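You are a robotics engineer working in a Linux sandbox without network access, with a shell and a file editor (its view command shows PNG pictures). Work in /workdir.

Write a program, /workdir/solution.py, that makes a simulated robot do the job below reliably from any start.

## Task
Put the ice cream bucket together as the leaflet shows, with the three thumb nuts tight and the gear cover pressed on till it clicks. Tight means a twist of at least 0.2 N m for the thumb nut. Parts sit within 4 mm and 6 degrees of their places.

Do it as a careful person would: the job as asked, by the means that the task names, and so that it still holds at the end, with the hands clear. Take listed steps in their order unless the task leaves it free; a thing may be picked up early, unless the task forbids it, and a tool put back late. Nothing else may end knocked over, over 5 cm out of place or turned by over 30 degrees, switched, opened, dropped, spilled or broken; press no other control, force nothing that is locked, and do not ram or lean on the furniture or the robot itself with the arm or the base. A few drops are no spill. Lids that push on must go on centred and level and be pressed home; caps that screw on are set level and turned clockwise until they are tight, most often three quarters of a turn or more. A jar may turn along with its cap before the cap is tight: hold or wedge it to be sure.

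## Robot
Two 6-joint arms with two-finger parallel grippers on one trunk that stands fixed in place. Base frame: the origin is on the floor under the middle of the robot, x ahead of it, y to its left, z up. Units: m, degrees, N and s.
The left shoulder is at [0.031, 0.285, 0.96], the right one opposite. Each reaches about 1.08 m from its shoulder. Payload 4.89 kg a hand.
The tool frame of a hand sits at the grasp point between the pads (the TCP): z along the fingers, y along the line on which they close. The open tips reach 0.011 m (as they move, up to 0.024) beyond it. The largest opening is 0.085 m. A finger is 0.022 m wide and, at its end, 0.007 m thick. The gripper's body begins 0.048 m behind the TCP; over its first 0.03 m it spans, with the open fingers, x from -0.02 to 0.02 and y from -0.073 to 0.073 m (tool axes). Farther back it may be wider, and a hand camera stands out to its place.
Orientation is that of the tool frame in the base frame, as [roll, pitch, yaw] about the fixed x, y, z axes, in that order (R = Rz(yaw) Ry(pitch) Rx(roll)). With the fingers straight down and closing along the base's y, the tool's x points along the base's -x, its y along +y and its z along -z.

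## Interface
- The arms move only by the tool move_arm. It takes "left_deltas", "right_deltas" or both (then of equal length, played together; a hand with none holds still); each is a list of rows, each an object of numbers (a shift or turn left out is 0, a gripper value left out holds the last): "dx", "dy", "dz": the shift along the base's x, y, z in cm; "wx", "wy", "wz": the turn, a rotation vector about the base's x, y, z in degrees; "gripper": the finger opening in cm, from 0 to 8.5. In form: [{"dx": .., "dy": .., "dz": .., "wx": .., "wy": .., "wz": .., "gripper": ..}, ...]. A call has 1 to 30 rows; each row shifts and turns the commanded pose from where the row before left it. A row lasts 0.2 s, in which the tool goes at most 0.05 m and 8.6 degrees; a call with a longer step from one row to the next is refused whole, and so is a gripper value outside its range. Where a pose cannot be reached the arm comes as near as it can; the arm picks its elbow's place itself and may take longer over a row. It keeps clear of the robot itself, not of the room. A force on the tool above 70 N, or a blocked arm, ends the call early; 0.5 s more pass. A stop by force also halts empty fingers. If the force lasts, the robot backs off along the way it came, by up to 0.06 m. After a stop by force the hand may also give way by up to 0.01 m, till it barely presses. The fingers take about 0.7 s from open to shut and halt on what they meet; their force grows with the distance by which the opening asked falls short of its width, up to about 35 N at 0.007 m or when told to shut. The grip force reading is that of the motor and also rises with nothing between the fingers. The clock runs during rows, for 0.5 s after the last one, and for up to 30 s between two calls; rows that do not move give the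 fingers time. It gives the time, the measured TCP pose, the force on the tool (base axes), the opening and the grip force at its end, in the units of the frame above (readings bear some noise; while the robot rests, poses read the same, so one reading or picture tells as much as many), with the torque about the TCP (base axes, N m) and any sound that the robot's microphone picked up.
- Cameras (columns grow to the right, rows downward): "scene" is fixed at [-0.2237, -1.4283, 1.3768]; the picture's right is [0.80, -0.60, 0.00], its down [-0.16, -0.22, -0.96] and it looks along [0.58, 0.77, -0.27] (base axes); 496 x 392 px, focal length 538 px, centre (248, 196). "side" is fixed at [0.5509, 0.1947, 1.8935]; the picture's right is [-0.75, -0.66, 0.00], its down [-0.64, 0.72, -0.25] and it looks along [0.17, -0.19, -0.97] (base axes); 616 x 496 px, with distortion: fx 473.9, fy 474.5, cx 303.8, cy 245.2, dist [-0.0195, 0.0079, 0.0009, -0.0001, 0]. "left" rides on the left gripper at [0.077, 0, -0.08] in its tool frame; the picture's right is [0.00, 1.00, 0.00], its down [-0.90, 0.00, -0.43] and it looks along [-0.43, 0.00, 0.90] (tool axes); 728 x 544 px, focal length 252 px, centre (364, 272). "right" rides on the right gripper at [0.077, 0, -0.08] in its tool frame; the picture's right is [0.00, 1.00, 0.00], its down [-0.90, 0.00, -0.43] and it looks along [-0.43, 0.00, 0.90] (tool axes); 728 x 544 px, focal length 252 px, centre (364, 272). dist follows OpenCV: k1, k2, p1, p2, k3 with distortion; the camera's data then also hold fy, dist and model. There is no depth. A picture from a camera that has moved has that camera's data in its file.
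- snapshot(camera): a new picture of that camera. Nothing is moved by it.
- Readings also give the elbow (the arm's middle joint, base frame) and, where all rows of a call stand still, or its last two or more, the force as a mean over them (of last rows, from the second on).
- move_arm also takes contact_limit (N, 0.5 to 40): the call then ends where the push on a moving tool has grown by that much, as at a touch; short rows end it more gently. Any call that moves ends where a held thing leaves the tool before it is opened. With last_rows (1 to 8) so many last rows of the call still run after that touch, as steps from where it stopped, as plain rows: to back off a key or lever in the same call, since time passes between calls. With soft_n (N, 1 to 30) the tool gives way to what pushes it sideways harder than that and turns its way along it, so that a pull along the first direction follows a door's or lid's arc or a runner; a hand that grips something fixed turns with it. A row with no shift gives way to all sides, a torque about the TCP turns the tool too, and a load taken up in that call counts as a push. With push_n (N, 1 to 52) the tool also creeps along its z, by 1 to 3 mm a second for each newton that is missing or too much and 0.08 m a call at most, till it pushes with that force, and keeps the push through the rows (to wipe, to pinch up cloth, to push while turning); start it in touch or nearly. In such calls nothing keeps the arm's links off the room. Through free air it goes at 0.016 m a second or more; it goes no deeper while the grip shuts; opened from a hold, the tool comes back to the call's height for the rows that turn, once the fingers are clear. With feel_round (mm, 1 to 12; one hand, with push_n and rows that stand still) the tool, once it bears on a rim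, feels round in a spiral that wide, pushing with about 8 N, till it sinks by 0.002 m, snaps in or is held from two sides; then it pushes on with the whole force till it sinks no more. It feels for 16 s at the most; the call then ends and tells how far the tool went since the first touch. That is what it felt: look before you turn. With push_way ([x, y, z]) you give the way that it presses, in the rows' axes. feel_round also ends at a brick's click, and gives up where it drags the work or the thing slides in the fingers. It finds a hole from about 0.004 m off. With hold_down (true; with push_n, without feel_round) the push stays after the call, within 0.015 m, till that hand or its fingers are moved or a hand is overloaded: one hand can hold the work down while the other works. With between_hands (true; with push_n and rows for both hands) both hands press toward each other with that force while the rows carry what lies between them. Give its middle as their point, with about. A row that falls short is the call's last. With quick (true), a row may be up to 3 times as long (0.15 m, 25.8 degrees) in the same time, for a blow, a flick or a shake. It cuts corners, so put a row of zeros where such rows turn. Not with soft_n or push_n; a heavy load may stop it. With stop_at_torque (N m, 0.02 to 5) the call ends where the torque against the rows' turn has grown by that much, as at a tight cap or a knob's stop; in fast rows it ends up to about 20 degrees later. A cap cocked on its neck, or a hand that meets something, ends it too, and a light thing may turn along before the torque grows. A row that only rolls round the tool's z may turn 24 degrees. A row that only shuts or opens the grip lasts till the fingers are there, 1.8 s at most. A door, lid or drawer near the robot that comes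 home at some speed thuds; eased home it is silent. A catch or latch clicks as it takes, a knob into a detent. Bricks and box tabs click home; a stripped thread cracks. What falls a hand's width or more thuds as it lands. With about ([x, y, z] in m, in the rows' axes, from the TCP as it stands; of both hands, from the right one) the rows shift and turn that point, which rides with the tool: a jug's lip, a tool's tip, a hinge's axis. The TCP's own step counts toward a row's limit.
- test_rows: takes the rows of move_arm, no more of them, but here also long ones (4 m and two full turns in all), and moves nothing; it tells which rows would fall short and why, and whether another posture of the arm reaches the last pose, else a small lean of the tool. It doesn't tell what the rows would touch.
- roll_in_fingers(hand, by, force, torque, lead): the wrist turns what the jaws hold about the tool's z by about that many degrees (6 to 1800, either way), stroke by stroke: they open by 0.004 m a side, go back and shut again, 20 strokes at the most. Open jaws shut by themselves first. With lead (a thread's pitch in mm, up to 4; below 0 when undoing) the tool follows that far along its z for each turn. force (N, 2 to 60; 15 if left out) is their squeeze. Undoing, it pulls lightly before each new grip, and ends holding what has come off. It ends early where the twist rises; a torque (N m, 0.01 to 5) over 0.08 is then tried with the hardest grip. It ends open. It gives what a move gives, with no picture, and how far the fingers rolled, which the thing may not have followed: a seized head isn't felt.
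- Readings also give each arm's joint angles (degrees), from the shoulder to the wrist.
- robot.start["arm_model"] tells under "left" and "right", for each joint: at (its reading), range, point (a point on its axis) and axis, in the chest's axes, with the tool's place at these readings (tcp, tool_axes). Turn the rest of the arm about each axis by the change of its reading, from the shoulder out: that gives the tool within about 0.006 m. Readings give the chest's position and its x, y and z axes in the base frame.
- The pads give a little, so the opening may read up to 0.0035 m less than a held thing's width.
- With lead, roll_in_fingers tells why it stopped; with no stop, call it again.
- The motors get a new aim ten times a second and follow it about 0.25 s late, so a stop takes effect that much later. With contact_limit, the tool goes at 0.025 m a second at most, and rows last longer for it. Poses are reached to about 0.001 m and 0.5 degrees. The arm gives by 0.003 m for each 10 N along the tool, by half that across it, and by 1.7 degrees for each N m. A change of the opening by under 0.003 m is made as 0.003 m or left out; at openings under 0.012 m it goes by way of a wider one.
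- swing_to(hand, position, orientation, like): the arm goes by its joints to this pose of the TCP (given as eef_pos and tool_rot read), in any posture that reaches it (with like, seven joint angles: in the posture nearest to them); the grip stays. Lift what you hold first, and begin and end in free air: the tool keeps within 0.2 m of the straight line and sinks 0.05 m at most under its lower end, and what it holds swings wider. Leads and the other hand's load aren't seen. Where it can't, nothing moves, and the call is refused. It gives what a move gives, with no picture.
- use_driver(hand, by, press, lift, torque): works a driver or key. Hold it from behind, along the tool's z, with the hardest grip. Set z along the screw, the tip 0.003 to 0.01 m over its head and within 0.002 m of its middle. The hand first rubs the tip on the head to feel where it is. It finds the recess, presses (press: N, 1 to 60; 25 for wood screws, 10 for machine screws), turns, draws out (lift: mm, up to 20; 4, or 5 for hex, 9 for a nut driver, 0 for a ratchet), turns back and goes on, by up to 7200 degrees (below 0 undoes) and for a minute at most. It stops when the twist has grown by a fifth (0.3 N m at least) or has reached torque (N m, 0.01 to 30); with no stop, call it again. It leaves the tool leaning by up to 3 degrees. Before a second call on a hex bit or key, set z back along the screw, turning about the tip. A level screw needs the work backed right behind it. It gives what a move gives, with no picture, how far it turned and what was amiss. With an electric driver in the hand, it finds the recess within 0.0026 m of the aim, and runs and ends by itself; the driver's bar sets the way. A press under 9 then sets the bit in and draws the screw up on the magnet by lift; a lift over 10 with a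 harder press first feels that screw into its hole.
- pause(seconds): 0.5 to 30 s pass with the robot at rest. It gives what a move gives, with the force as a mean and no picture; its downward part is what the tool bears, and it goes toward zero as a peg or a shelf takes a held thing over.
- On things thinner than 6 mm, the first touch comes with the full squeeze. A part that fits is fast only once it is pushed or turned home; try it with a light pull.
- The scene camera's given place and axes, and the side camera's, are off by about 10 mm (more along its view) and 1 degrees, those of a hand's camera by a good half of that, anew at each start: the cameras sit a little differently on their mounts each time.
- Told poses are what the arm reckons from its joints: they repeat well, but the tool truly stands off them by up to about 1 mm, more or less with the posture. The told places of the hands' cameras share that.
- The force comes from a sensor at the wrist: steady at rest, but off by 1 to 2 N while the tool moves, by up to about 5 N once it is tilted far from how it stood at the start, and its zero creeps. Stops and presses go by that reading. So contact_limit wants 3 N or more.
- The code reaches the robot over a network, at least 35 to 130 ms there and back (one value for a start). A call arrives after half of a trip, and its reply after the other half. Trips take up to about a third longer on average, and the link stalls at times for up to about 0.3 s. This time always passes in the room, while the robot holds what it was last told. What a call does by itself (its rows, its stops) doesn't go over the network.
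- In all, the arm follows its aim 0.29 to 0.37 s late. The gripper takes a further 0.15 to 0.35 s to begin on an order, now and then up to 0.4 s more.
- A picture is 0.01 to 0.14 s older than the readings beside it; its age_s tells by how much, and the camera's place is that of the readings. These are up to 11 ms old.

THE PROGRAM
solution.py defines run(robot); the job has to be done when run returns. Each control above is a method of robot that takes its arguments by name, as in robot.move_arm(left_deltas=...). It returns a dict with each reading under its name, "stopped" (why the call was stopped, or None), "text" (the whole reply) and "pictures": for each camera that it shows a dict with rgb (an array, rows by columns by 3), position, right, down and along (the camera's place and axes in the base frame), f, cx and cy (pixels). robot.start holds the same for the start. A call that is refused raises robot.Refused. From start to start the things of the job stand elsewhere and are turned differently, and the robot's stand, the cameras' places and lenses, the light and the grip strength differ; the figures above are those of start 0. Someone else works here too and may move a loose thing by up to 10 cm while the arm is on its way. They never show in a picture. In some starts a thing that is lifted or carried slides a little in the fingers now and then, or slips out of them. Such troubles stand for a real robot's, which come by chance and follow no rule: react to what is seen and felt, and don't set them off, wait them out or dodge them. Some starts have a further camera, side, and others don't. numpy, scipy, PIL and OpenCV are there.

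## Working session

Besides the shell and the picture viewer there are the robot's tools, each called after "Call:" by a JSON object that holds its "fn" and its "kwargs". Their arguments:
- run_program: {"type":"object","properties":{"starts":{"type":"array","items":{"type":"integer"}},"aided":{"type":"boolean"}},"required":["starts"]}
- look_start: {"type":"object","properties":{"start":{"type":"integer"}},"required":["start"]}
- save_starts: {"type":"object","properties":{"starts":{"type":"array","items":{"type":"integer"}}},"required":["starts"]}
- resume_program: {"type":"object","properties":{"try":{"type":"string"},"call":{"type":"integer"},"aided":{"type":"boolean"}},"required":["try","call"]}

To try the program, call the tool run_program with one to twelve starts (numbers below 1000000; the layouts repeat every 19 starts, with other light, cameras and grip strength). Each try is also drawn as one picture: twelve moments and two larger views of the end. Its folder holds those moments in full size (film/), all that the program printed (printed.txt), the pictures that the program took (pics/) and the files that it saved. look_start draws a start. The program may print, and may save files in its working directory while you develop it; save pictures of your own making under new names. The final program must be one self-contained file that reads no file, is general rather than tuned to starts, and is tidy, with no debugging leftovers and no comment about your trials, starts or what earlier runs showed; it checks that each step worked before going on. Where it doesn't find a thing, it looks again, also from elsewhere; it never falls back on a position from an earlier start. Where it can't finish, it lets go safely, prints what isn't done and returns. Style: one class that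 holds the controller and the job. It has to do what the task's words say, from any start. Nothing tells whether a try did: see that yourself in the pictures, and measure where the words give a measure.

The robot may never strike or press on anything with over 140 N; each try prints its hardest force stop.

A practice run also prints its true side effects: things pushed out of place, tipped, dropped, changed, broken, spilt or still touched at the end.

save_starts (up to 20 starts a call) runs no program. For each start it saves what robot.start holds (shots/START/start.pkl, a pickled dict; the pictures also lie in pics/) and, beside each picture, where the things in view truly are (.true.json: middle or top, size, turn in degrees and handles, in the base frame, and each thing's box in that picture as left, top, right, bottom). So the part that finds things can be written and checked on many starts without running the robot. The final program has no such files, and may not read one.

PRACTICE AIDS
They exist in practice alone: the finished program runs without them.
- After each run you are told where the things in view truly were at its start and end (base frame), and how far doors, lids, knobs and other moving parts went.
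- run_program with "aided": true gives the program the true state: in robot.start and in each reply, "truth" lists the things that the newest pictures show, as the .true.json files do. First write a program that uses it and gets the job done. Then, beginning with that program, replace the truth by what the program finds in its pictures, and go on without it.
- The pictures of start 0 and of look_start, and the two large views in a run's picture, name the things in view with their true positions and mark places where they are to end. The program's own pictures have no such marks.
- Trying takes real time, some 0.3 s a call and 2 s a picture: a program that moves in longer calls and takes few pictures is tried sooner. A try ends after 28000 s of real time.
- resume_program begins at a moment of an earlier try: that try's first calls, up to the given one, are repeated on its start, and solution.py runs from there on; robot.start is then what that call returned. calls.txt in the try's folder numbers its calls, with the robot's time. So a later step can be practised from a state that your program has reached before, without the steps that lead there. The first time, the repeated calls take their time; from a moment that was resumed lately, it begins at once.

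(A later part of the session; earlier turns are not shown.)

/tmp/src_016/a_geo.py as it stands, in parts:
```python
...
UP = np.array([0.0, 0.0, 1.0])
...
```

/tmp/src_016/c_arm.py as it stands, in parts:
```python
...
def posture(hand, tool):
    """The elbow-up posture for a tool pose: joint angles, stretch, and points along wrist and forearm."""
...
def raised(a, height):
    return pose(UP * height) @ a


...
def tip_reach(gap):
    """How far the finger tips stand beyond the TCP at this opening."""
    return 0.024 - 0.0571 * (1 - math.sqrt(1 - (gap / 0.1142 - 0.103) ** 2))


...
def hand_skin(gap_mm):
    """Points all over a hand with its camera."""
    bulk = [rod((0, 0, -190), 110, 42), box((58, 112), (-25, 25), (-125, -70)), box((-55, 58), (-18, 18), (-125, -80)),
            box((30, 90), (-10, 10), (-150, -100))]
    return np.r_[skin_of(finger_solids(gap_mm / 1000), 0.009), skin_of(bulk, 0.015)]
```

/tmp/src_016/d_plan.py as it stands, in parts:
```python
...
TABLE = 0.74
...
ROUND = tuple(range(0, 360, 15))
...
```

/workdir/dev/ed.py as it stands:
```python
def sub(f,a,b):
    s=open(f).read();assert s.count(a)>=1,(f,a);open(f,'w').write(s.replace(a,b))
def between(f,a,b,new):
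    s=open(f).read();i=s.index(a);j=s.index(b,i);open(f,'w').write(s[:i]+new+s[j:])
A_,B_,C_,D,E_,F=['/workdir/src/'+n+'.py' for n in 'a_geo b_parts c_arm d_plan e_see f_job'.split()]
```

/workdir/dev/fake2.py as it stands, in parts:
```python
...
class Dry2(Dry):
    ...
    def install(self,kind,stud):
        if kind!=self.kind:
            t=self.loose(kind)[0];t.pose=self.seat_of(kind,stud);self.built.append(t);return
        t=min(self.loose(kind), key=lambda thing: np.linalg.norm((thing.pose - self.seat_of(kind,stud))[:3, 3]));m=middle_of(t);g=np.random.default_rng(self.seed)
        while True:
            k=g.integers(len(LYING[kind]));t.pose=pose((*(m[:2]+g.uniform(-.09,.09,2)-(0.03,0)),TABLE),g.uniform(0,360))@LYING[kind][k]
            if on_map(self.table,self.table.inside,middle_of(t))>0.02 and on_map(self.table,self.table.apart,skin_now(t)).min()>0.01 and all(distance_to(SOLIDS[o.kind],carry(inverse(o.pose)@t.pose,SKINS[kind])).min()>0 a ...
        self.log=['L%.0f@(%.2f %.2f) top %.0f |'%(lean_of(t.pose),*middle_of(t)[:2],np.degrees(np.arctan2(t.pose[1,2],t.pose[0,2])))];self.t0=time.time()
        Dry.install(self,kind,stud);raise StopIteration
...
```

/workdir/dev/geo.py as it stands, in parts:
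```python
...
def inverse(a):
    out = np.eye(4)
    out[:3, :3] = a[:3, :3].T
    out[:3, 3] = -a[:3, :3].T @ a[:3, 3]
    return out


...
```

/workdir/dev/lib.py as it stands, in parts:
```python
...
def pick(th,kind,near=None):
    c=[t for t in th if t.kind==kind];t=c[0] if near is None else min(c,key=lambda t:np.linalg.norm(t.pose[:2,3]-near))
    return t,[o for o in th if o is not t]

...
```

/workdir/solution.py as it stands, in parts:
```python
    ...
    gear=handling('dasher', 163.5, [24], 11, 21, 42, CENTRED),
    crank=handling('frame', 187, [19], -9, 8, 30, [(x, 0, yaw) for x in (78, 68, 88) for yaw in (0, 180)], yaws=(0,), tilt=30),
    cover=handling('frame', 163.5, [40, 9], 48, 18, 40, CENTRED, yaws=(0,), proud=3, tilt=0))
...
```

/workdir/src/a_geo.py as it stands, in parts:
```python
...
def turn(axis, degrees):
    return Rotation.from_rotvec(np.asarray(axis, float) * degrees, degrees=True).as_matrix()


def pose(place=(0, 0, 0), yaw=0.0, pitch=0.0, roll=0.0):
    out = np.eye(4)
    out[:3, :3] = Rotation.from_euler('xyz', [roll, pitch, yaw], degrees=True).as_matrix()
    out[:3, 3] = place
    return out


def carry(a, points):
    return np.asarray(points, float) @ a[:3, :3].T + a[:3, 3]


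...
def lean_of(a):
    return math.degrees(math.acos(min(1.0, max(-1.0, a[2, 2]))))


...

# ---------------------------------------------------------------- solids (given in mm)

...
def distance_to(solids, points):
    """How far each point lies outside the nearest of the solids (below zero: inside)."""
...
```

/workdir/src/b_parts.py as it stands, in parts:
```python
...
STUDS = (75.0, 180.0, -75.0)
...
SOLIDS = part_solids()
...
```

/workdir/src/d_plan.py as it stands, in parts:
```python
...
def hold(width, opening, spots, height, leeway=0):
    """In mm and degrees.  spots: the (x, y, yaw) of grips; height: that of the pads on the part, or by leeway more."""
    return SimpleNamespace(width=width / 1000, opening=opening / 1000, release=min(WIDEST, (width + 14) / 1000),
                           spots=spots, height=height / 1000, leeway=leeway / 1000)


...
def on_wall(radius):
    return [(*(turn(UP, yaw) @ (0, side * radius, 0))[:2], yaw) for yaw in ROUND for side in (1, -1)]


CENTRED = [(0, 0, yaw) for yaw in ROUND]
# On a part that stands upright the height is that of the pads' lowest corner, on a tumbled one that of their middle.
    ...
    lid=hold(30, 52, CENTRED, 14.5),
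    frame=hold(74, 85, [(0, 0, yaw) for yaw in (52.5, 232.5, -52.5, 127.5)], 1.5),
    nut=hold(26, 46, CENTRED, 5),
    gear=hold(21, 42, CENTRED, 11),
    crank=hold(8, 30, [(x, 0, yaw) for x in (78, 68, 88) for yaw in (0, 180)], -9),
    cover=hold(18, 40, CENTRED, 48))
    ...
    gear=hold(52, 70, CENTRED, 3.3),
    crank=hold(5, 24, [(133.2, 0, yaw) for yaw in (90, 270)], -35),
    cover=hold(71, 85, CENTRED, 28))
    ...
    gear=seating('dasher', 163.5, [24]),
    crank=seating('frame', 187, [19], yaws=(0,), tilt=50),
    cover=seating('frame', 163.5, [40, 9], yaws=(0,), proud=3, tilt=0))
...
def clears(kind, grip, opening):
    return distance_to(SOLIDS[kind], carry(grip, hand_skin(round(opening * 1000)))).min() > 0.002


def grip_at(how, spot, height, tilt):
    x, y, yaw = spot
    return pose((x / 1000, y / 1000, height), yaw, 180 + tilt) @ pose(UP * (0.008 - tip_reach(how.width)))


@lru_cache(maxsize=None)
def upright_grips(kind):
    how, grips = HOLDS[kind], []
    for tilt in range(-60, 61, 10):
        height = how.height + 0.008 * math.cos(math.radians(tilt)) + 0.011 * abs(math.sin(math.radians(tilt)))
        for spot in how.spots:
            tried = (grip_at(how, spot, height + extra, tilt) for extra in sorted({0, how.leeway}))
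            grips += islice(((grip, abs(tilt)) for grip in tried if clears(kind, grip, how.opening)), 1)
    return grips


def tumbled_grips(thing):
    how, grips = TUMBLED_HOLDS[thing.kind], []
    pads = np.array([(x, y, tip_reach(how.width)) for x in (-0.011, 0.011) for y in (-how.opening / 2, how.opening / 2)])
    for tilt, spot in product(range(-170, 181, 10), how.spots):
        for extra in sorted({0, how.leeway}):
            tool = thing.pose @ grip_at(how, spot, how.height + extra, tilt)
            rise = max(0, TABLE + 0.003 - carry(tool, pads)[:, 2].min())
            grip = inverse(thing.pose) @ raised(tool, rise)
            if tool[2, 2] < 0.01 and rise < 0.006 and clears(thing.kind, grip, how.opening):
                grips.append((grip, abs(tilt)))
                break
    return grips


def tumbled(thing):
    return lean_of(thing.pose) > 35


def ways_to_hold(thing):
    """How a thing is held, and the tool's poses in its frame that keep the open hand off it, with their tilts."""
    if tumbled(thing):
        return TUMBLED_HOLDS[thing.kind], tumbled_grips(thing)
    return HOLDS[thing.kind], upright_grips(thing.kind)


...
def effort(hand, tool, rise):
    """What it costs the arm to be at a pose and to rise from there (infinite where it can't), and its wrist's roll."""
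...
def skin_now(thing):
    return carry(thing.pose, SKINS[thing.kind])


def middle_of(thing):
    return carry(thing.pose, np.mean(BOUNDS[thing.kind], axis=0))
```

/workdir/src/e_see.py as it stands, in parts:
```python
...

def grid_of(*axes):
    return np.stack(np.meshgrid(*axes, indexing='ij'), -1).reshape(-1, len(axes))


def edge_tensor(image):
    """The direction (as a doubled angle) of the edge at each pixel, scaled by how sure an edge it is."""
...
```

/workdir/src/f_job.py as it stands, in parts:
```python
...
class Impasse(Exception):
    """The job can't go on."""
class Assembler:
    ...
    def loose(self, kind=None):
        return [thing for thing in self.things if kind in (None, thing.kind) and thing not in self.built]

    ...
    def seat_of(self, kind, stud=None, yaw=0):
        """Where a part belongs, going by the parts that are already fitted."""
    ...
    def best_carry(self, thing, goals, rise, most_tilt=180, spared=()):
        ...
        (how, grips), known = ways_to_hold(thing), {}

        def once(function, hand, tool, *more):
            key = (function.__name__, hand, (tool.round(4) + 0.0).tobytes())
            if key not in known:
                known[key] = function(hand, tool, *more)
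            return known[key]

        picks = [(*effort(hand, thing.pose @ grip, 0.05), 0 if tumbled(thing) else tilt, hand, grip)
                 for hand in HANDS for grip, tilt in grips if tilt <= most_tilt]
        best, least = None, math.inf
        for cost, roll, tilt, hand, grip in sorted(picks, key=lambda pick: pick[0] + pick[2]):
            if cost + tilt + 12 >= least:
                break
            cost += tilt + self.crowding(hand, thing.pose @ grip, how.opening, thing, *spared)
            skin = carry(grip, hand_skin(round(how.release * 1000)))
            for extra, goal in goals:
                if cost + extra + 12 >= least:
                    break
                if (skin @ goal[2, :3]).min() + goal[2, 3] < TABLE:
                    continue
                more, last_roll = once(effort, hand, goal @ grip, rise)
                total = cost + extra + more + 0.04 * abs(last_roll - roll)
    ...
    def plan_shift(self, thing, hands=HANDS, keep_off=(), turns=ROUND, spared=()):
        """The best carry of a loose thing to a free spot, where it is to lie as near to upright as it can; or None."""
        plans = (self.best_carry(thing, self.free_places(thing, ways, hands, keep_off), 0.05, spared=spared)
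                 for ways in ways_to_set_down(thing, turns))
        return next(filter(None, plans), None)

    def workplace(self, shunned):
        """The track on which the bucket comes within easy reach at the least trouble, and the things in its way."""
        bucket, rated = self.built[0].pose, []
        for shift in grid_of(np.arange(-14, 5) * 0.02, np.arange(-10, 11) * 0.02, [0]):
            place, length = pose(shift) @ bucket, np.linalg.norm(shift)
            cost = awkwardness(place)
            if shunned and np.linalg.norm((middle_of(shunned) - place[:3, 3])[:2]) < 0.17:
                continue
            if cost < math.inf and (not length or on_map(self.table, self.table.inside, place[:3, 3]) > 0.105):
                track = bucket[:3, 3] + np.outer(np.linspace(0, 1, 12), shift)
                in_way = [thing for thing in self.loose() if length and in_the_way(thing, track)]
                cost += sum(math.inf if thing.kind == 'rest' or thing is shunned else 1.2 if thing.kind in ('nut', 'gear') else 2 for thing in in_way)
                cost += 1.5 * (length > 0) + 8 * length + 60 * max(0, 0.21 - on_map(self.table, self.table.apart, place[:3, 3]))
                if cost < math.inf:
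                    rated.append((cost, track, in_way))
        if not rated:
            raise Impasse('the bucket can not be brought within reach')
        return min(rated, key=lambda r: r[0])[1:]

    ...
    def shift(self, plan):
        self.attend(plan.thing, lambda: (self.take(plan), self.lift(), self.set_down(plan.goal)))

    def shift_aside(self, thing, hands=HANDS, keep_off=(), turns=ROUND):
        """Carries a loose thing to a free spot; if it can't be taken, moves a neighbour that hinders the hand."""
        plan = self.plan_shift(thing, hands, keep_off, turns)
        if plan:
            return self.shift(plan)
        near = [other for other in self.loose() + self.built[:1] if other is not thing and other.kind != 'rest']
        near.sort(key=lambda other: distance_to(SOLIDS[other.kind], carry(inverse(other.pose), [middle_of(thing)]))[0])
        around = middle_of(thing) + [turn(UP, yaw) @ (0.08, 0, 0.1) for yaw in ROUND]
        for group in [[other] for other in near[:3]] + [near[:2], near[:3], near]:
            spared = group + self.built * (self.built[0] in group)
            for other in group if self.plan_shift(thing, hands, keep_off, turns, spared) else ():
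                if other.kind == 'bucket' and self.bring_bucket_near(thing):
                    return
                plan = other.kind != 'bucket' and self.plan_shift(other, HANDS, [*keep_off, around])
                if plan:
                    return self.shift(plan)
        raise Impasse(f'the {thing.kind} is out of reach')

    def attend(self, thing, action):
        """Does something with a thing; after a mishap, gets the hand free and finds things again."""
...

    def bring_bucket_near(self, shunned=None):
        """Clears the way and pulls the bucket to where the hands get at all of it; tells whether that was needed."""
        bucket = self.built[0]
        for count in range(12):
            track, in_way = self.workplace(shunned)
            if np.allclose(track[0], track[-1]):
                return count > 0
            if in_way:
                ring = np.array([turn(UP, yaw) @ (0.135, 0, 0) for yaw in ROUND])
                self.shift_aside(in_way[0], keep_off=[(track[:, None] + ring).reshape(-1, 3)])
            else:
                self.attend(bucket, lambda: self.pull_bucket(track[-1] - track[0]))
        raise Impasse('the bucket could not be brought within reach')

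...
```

```bash
cd /workdir && python - <<'E'
exec(open('dev/ed.py').read())
sub(D,'''    """In mm and degrees.  spots: the (x, y, yaw) of grips; height: that of the pads on the part, or by leeway more."""''',
'''    """In mm.  spots: poses whose y is a closing line; height: that of the pads over a spot, or by leeway more."""''')
sub(D,'''    return [(*(turn(UP, yaw) @ (0, side * radius, 0))[:2], yaw) for yaw in ROUND for side in (1, -1)]''','''    return [pose(yaw=yaw) @ pose((0, side * radius / 1000, 0)) for yaw in ROUND for side in (1, -1)]''')
sub(D,"CENTRED = [(0, 0, yaw) for yaw in ROUND]","CENTRED = [pose(yaw=yaw) for yaw in ROUND]\nON_SHAFT = [pose((x, 0, 0), yaw) for x in (0.078, 0.068, 0.088) for yaw in (0, 180)]\nON_CRANK_ARM = [pose((0.1332, 0, -0.035), yaw) for yaw in (90, 270)]")
sub(D,"[(0, 0, yaw) for yaw in (52.5, 232.5, -52.5, 127.5)]","[pose(yaw=yaw) for yaw in (52.5, 232.5, -52.5, 127.5)]")
sub(D,"[(x, 0, yaw) for x in (78, 68, 88) for yaw in (0, 180)], -9)","ON_SHAFT, -9)")
sub(D,"crank=hold(5, 24, [(133.2, 0, yaw) for yaw in (90, 270)], -35),","crank=hold(6, 26, ON_CRANK_ARM + [spot @ pose(roll=roll) for spot in ON_SHAFT for roll in (90, -90)], 0),")
sub(D,"yaws=(0,), tilt=50)","yaws=(0,), tilt=30)")
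between(D,"def grip_at","def tumbled(thing)",'''def grip_at(how, spot, height, tilt):
    return raised(spot, height) @ pose(pitch=180 + tilt) @ pose(UP * (0.008 - tip_reach(how.width)))


@lru_cache(maxsize=None)
def upright_grips(kind):
    how, grips = HOLDS[kind], []
    for tilt, spot in product(range(-60, 61, 10), how.spots):
        height = how.height + 0.008 * math.cos(math.radians(tilt)) + 0.011 * abs(math.sin(math.radians(tilt)))
        tried = (grip_at(how, spot, height + extra, tilt) for extra in sorted({0, how.leeway}))
        grips += islice(((grip, abs(tilt)) for grip in tried if clears(kind, grip, how.opening)), 1)
    return grips


def tumbled_grips(thing):
    """Grips that keep the fingers off the table and still get a good bite; the less of it, the dearer."""
    how, grips, tip = TUMBLED_HOLDS[thing.kind], [], tip_reach(TUMBLED_HOLDS[thing.kind].width)
    corners = grid_of((-0.011, 0.011), (-how.opening / 2 - 0.007, how.opening / 2 + 0.007), [tip])
    pads = grid_of(np.arange(-0.01, 0.011, 0.002), (-how.width / 2, how.width / 2), tip - np.arange(0.001, 0.03, 0.002))
    for tilt, spot, extra in product(range(-170, 181, 10), how.spots, sorted({0, how.leeway})):
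        tool = thing.pose @ grip_at(how, spot, how.height + extra, tilt)
        if tool[2, 2] < 0.01:
            grip = inverse(thing.pose) @ raised(tool, max(0, TABLE + 0.003 - carry(tool, corners)[:, 2].min()))
            touching = distance_to(SOLIDS[thing.kind], carry(grip, pads)) < 0.0012
            bite = min(touching[pads[:, 1] > 0].sum(), touching[pads[:, 1] < 0].sum())
            if bite >= 8 and clears(thing.kind, grip, how.opening):
                grips.append((grip, 300 / bite))
    return grips


''')
sub(D,"keep the open hand off it, with their tilts.","keep the open hand off it, with their costs.")
sub(F,'''        picks = [(*effort(hand, thing.pose @ grip, 0.05), 0 if tumbled(thing) else tilt, hand, grip)
                 for hand in HANDS for grip, tilt in grips if tilt <= most_tilt]
        best, least = None, math.inf
        for cost, roll, tilt, hand, grip in sorted(picks, key=lambda pick: pick[0] + pick[2]):
            if cost + tilt + 12 >= least:
                break
            cost += tilt + self''','''        picks = [(*effort(hand, thing.pose @ grip, 0.05), price, hand, grip)
                 for hand in HANDS for grip, price in grips if 180 - lean_of(grip) < most_tilt + 1]
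        best, least = None, math.inf
        for cost, roll, price, hand, grip in sorted(picks, key=lambda pick: pick[0] + pick[2]):
            if cost + price + 12 >= least:
                break
            cost += price + self''')
between(F,"        around = middle_of(thing)","        raise Impasse(f'the {thing.kind} is out",'''        for group in [[other] for other in near[:3]] + [near[:2], near[:3], near]:
            wished = self.plan_shift(thing, hands, keep_off, turns, group + self.built * (self.built[0] in group))
            for other in group if wished else ():
                tool = thing.pose @ wished.grip
                arm = np.r_[carry(tool, hand_skin(85)), posture(wished.hand, tool).balls[:5], skin_now(thing)]
                if other.kind == 'bucket' and self.bring_bucket_near(arm):
                    return
                plan = other.kind != 'bucket' and self.plan_shift(other, HANDS, [*keep_off, arm])
                if plan:
                    return self.shift(plan)
''')
sub(F,'''        """The track on which the bucket comes within easy reach at the least trouble, and the things in its way."""''','''        """The easiest track that brings the bucket within reach and off the shunned points, and the things in its way."""''')
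sub(F,"            if shunned and np.linalg.norm((middle_of(shunned) - place[:3, 3])[:2]) < 0.17:\n","            if (distance_to(SOLIDS['bucket'], carry(inverse(place), shunned)) < 0.02).any():\n")
sub(F,"cost += sum(math.inf if thing.kind == 'rest' or thing is shunned else 1.2 if thing.kind in ('nut', 'gear') else 2 for thing in in_way)",
"cost += sum(math.inf if thing.kind == 'rest' or thing is stuck else 1.2 if thing.kind in ('nut', 'gear') else 2\n                            for thing in in_way)")
sub(F,"def workplace(self, shunned):","def workplace(self, stuck, shunned):")
sub(F,"def bring_bucket_near(self, shunned=None):","def bring_bucket_near(self, stuck=None, shunned=np.zeros((0, 3))):")
sub(F,"self.workplace(shunned)","self.workplace(stuck, shunned)")
sub(F,"self.bring_bucket_near(arm)","self.bring_bucket_near(thing, arm[::5])")
sub(E_,'''def grid_of(*axes):
    return np.stack(np.meshgrid(*axes, indexing='ij'), -1).reshape(-1, len(axes))


''','')
sub(A_,"# ---------------------------------------------------------------- solids",'''def grid_of(*axes):
    return np.stack(np.meshgrid(*axes, indexing='ij'), -1).reshape(-1, len(axes))


# ---------------------------------------------------------------- solids''')
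sub('dev/fake2.py',"t=self.loose(kind)[0];t.pose","t=self.loose(kind)[0];t.pose")
sub('dev/fake2.py',"        t=min(self.loose(kind), key","        if kind=='nut' and stud!=STUDS[2]:\n            t=self.loose(kind)[-1];t.pose=self.seat_of(kind,stud);self.built.append(t);return\n        t=min(self.loose(kind), key")
E
(time timeout 570 python dev/fake2.py 0 10 crank nut gear cover) 2>&1
```

```text
crank 0 ok 5s L87@(0.65 -0.47) top -134 | crank:r47/54 >(0.75 -0.61) L29 crank:r29/31
crank 1 ok 4s L87@(0.84 -0.44) top -108 | crank:r47/57 >(0.82 -0.51) L29 crank:r29/41
crank 2 FAIL 16s L87@(0.74 -0.30) top -99 | [the crank is out of reach. Not done: crank, c]
crank 3 ok 4s L87@(0.72 -0.46) top -83 | crank:r50/86 >(0.81 -0.43) L29 crank:r29/34
crank 4 ok 4s L87@(0.65 -0.51) top -166 | crank:r60/91 >(0.80 -0.44) L29 crank:r29/38
crank 5 ok 4s L87@(0.87 -0.24) top -123 | crank:r37/59 >(0.78 -0.30) L29 crank:r29/32
crank 6 ok 4s L87@(0.89 -0.52) top 45 | crank:r27/64 >(0.95 -0.60) L29 crank:r9/57
crank 7 ok 3s L87@(0.68 -0.48) top 92 | crank:r27/71 >(0.66 -0.50) L29 crank:r29/27
crank 8 ok 3s L87@(0.81 -0.48) top 14 | crank:r17/72 >(0.67 -0.57) L29 crank:r29/30
crank 9 ok 4s L87@(0.60 -0.32) top 170 | crank:r37/56 >(0.65 -0.56) L29 crank:r29/39
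nut 0 ok 21s L180@(0.60 0.17) top 6 | nut:l30/55 >(0.68 0.21) L90 nut:l20/43 >(0.68 0.20) L90 nut:l60/50 >(0.68 0.20) L0 nut:l0/29
nut 1 ok 2s L90@(0.71 0.13) top -18 | nut:r20/103 >(0.88 -0.22) L0 nut:r0/34
nut 2 ok 19s L180@(0.66 0.23) top 33 | nut:l60/58 >(0.72 0.18) L90 nut:l10/48 >(0.73 0.18) L90 nut:l60/52 >(0.73 0.18) L0 nut:l0/32
nut 3 ok 13s L180@(0.67 0.23) top 1 | nut:l40/74 >(0.73 0.28) L90 nut:l30/57 >(0.73 0.28) L0 nut:l0/28
nut 4 ok 17s L180@(0.70 0.34) top 29 | nut:l30/61 >(0.73 0.18) L90 nut:l10/45 >(0.73 0.18) L90 nut:l40/49 >(0.73 0.18) L0 nut:r0/31
nut 5 ok 17s L180@(0.67 0.14) top 103 | nut:l50/59 >(0.69 0.18) L90 nut:l10/48 >(0.71 0.17) L90 nut:l40/49 >(0.70 0.18) L0 nut:r0/36
nut 6 ok 2s L90@(0.67 0.10) top 135 | nut:l40/53 >(0.73 0.18) L0 nut:l0/30
nut 7 ok 16s L180@(0.68 0.18) top 81 | nut:l60/58 >(0.67 0.18) L90 nut:l20/80 >(0.68 0.18) L0 nut:r0/36
nut 8 ok 16s L180@(0.76 0.32) top -76 | nut:l60/59 >(0.69 0.20) L90 nut:l10/46 >(0.71 0.20) L90 nut:l40/47 >(0.70 0.20) L0 nut:l0/35
nut 9 ok 13s L180@(0.62 0.36) top -50 | nut:l50/64 >(0.67 0.23) L90 nut:l30/59 >(0.68 0.23) L0 nut:r0/38
gear 0 ok 18s L180@(0.60 0.29) top 6 | gear:l40/48 >(0.68 0.23) L90 gear:l39/54 >(0.68 0.23) L40 gear:l0/37
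gear 1 ok 4s L137@(0.77 0.29) top -18 | gear:l39/68 >(0.72 0.18) L40 gear:l0/40
gear 2 ok 3s L90@(0.67 0.56) top 68 | gear:l50/68 >(0.73 0.53) L0 gear:l0/39
gear 3 ok 4s L90@(0.71 0.12) top 141 | gear:l40/65 >(0.72 0.17) L0 gear:l0/39
gear 4 ok 14s L180@(0.73 0.45) top 29 | gear:l40/53 >(0.73 0.41) L90 gear:l57/56 >(0.72 0.38) L40 gear:l0/39
gear 5 ok 18s L180@(0.66 0.24) top 103 | gear:l50/47 >(0.66 0.23) L90 gear:l59/52 >(0.67 0.23) L40 gear:l0/38
gear 6 ok 4s L137@(0.72 0.37) top -117 | gear:l37/57 >(0.75 0.38) L40 gear:l0/40
gear 7 ok 14s L180@(0.70 0.49) top 81 | gear:l50/52 >(0.69 0.47) L90 gear:l57/54 >(0.69 0.47) L40 gear:l0/38
gear 8 ok 17s L180@(0.69 0.26) top -76 | gear:l50/48 >(0.66 0.23) L90 gear:l59/52 >(0.67 0.23) L40 gear:l0/38
gear 9 ok 15s L180@(0.65 0.49) top -50 | gear:l50/52 >(0.66 0.48) L90 gear:l57/55 >(0.69 0.48) L40 gear:l0/38
cover 0 ok 5s L90@(0.61 -0.15) top -138 | cover:r40/52 >(0.70 -0.25) L0 (4 views) cover:r0/30
cover 1 ok 3s L90@(0.80 -0.64) top -18 | cover:r25/66 >(0.80 -0.62) L0 (5 views) cover:r0/37
cover 2 ok 6s L145@(0.86 -0.24) top 33 | cover:r15/93 >(0.80 -0.45) L40 (4 views) cover:r0/38
cover 3 ok 6s L145@(0.67 -0.54) top -150 | cover:r55/55 >(0.73 -0.59) L40 (5 views) cover:r0/39
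cover 4 ok 5s L145@(0.76 -0.47) top 29 | cover:r56/62 >(0.75 -0.62) L40 (5 views) cover:r0/37
cover 5 ok 6s L145@(0.81 -0.48) top 103 | cover:r45/55 >(0.79 -0.49) L40 (4 views) cover:r0/30
cover 6 ok 7s L145@(0.86 -0.35) top -117 | cover:r65/59 >(0.86 -0.36) L40 (5 views) cover:r0/38
cover 7 ok 6s L145@(0.84 -0.40) top 81 | cover:r45/59 >(0.81 -0.42) L40 (4 views) cover:r0/30
cover 8 ok 5s L145@(0.95 -0.52) top -76 | cover:r60/72 >(0.91 -0.51) L40 (5 views) cover:r0/33
cover 9 ok 7s L145@(0.79 -0.32) top -50 | cover:r56/53 >(0.78 -0.29) L40 (4 views) cover:r0/30

real	4m42.467s
user	9m14.218s
sys	0m3.323s
```

```bash
cd /workdir; ls; wc -l src/*.py; cat dev/build.sh; ls runs | tail -15
```

```text
dev
pics
runs
shots
solution.py
src
start0
  188 src/a_geo.py
   73 src/b_parts.py
   95 src/c_arm.py
  161 src/d_plan.py
  423 src/e_see.py
  778 src/f_job.py
 1718 total
#!/bin/bash
cd /workdir; cat src/a_geo.py src/b_parts.py src/c_arm.py src/d_plan.py src/e_see.py src/f_job.py "$@" > solution.py; python -c "import ast;ast.parse(open('solution.py').read())"; wc -l solution.py
015_start7
015_start8
015_start9
016_start38
016_start39
016_start40
016_start41
016_start43
016_start44
016_start45
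016_start46
016_start47
016_start48
016_start49
016_start50
```

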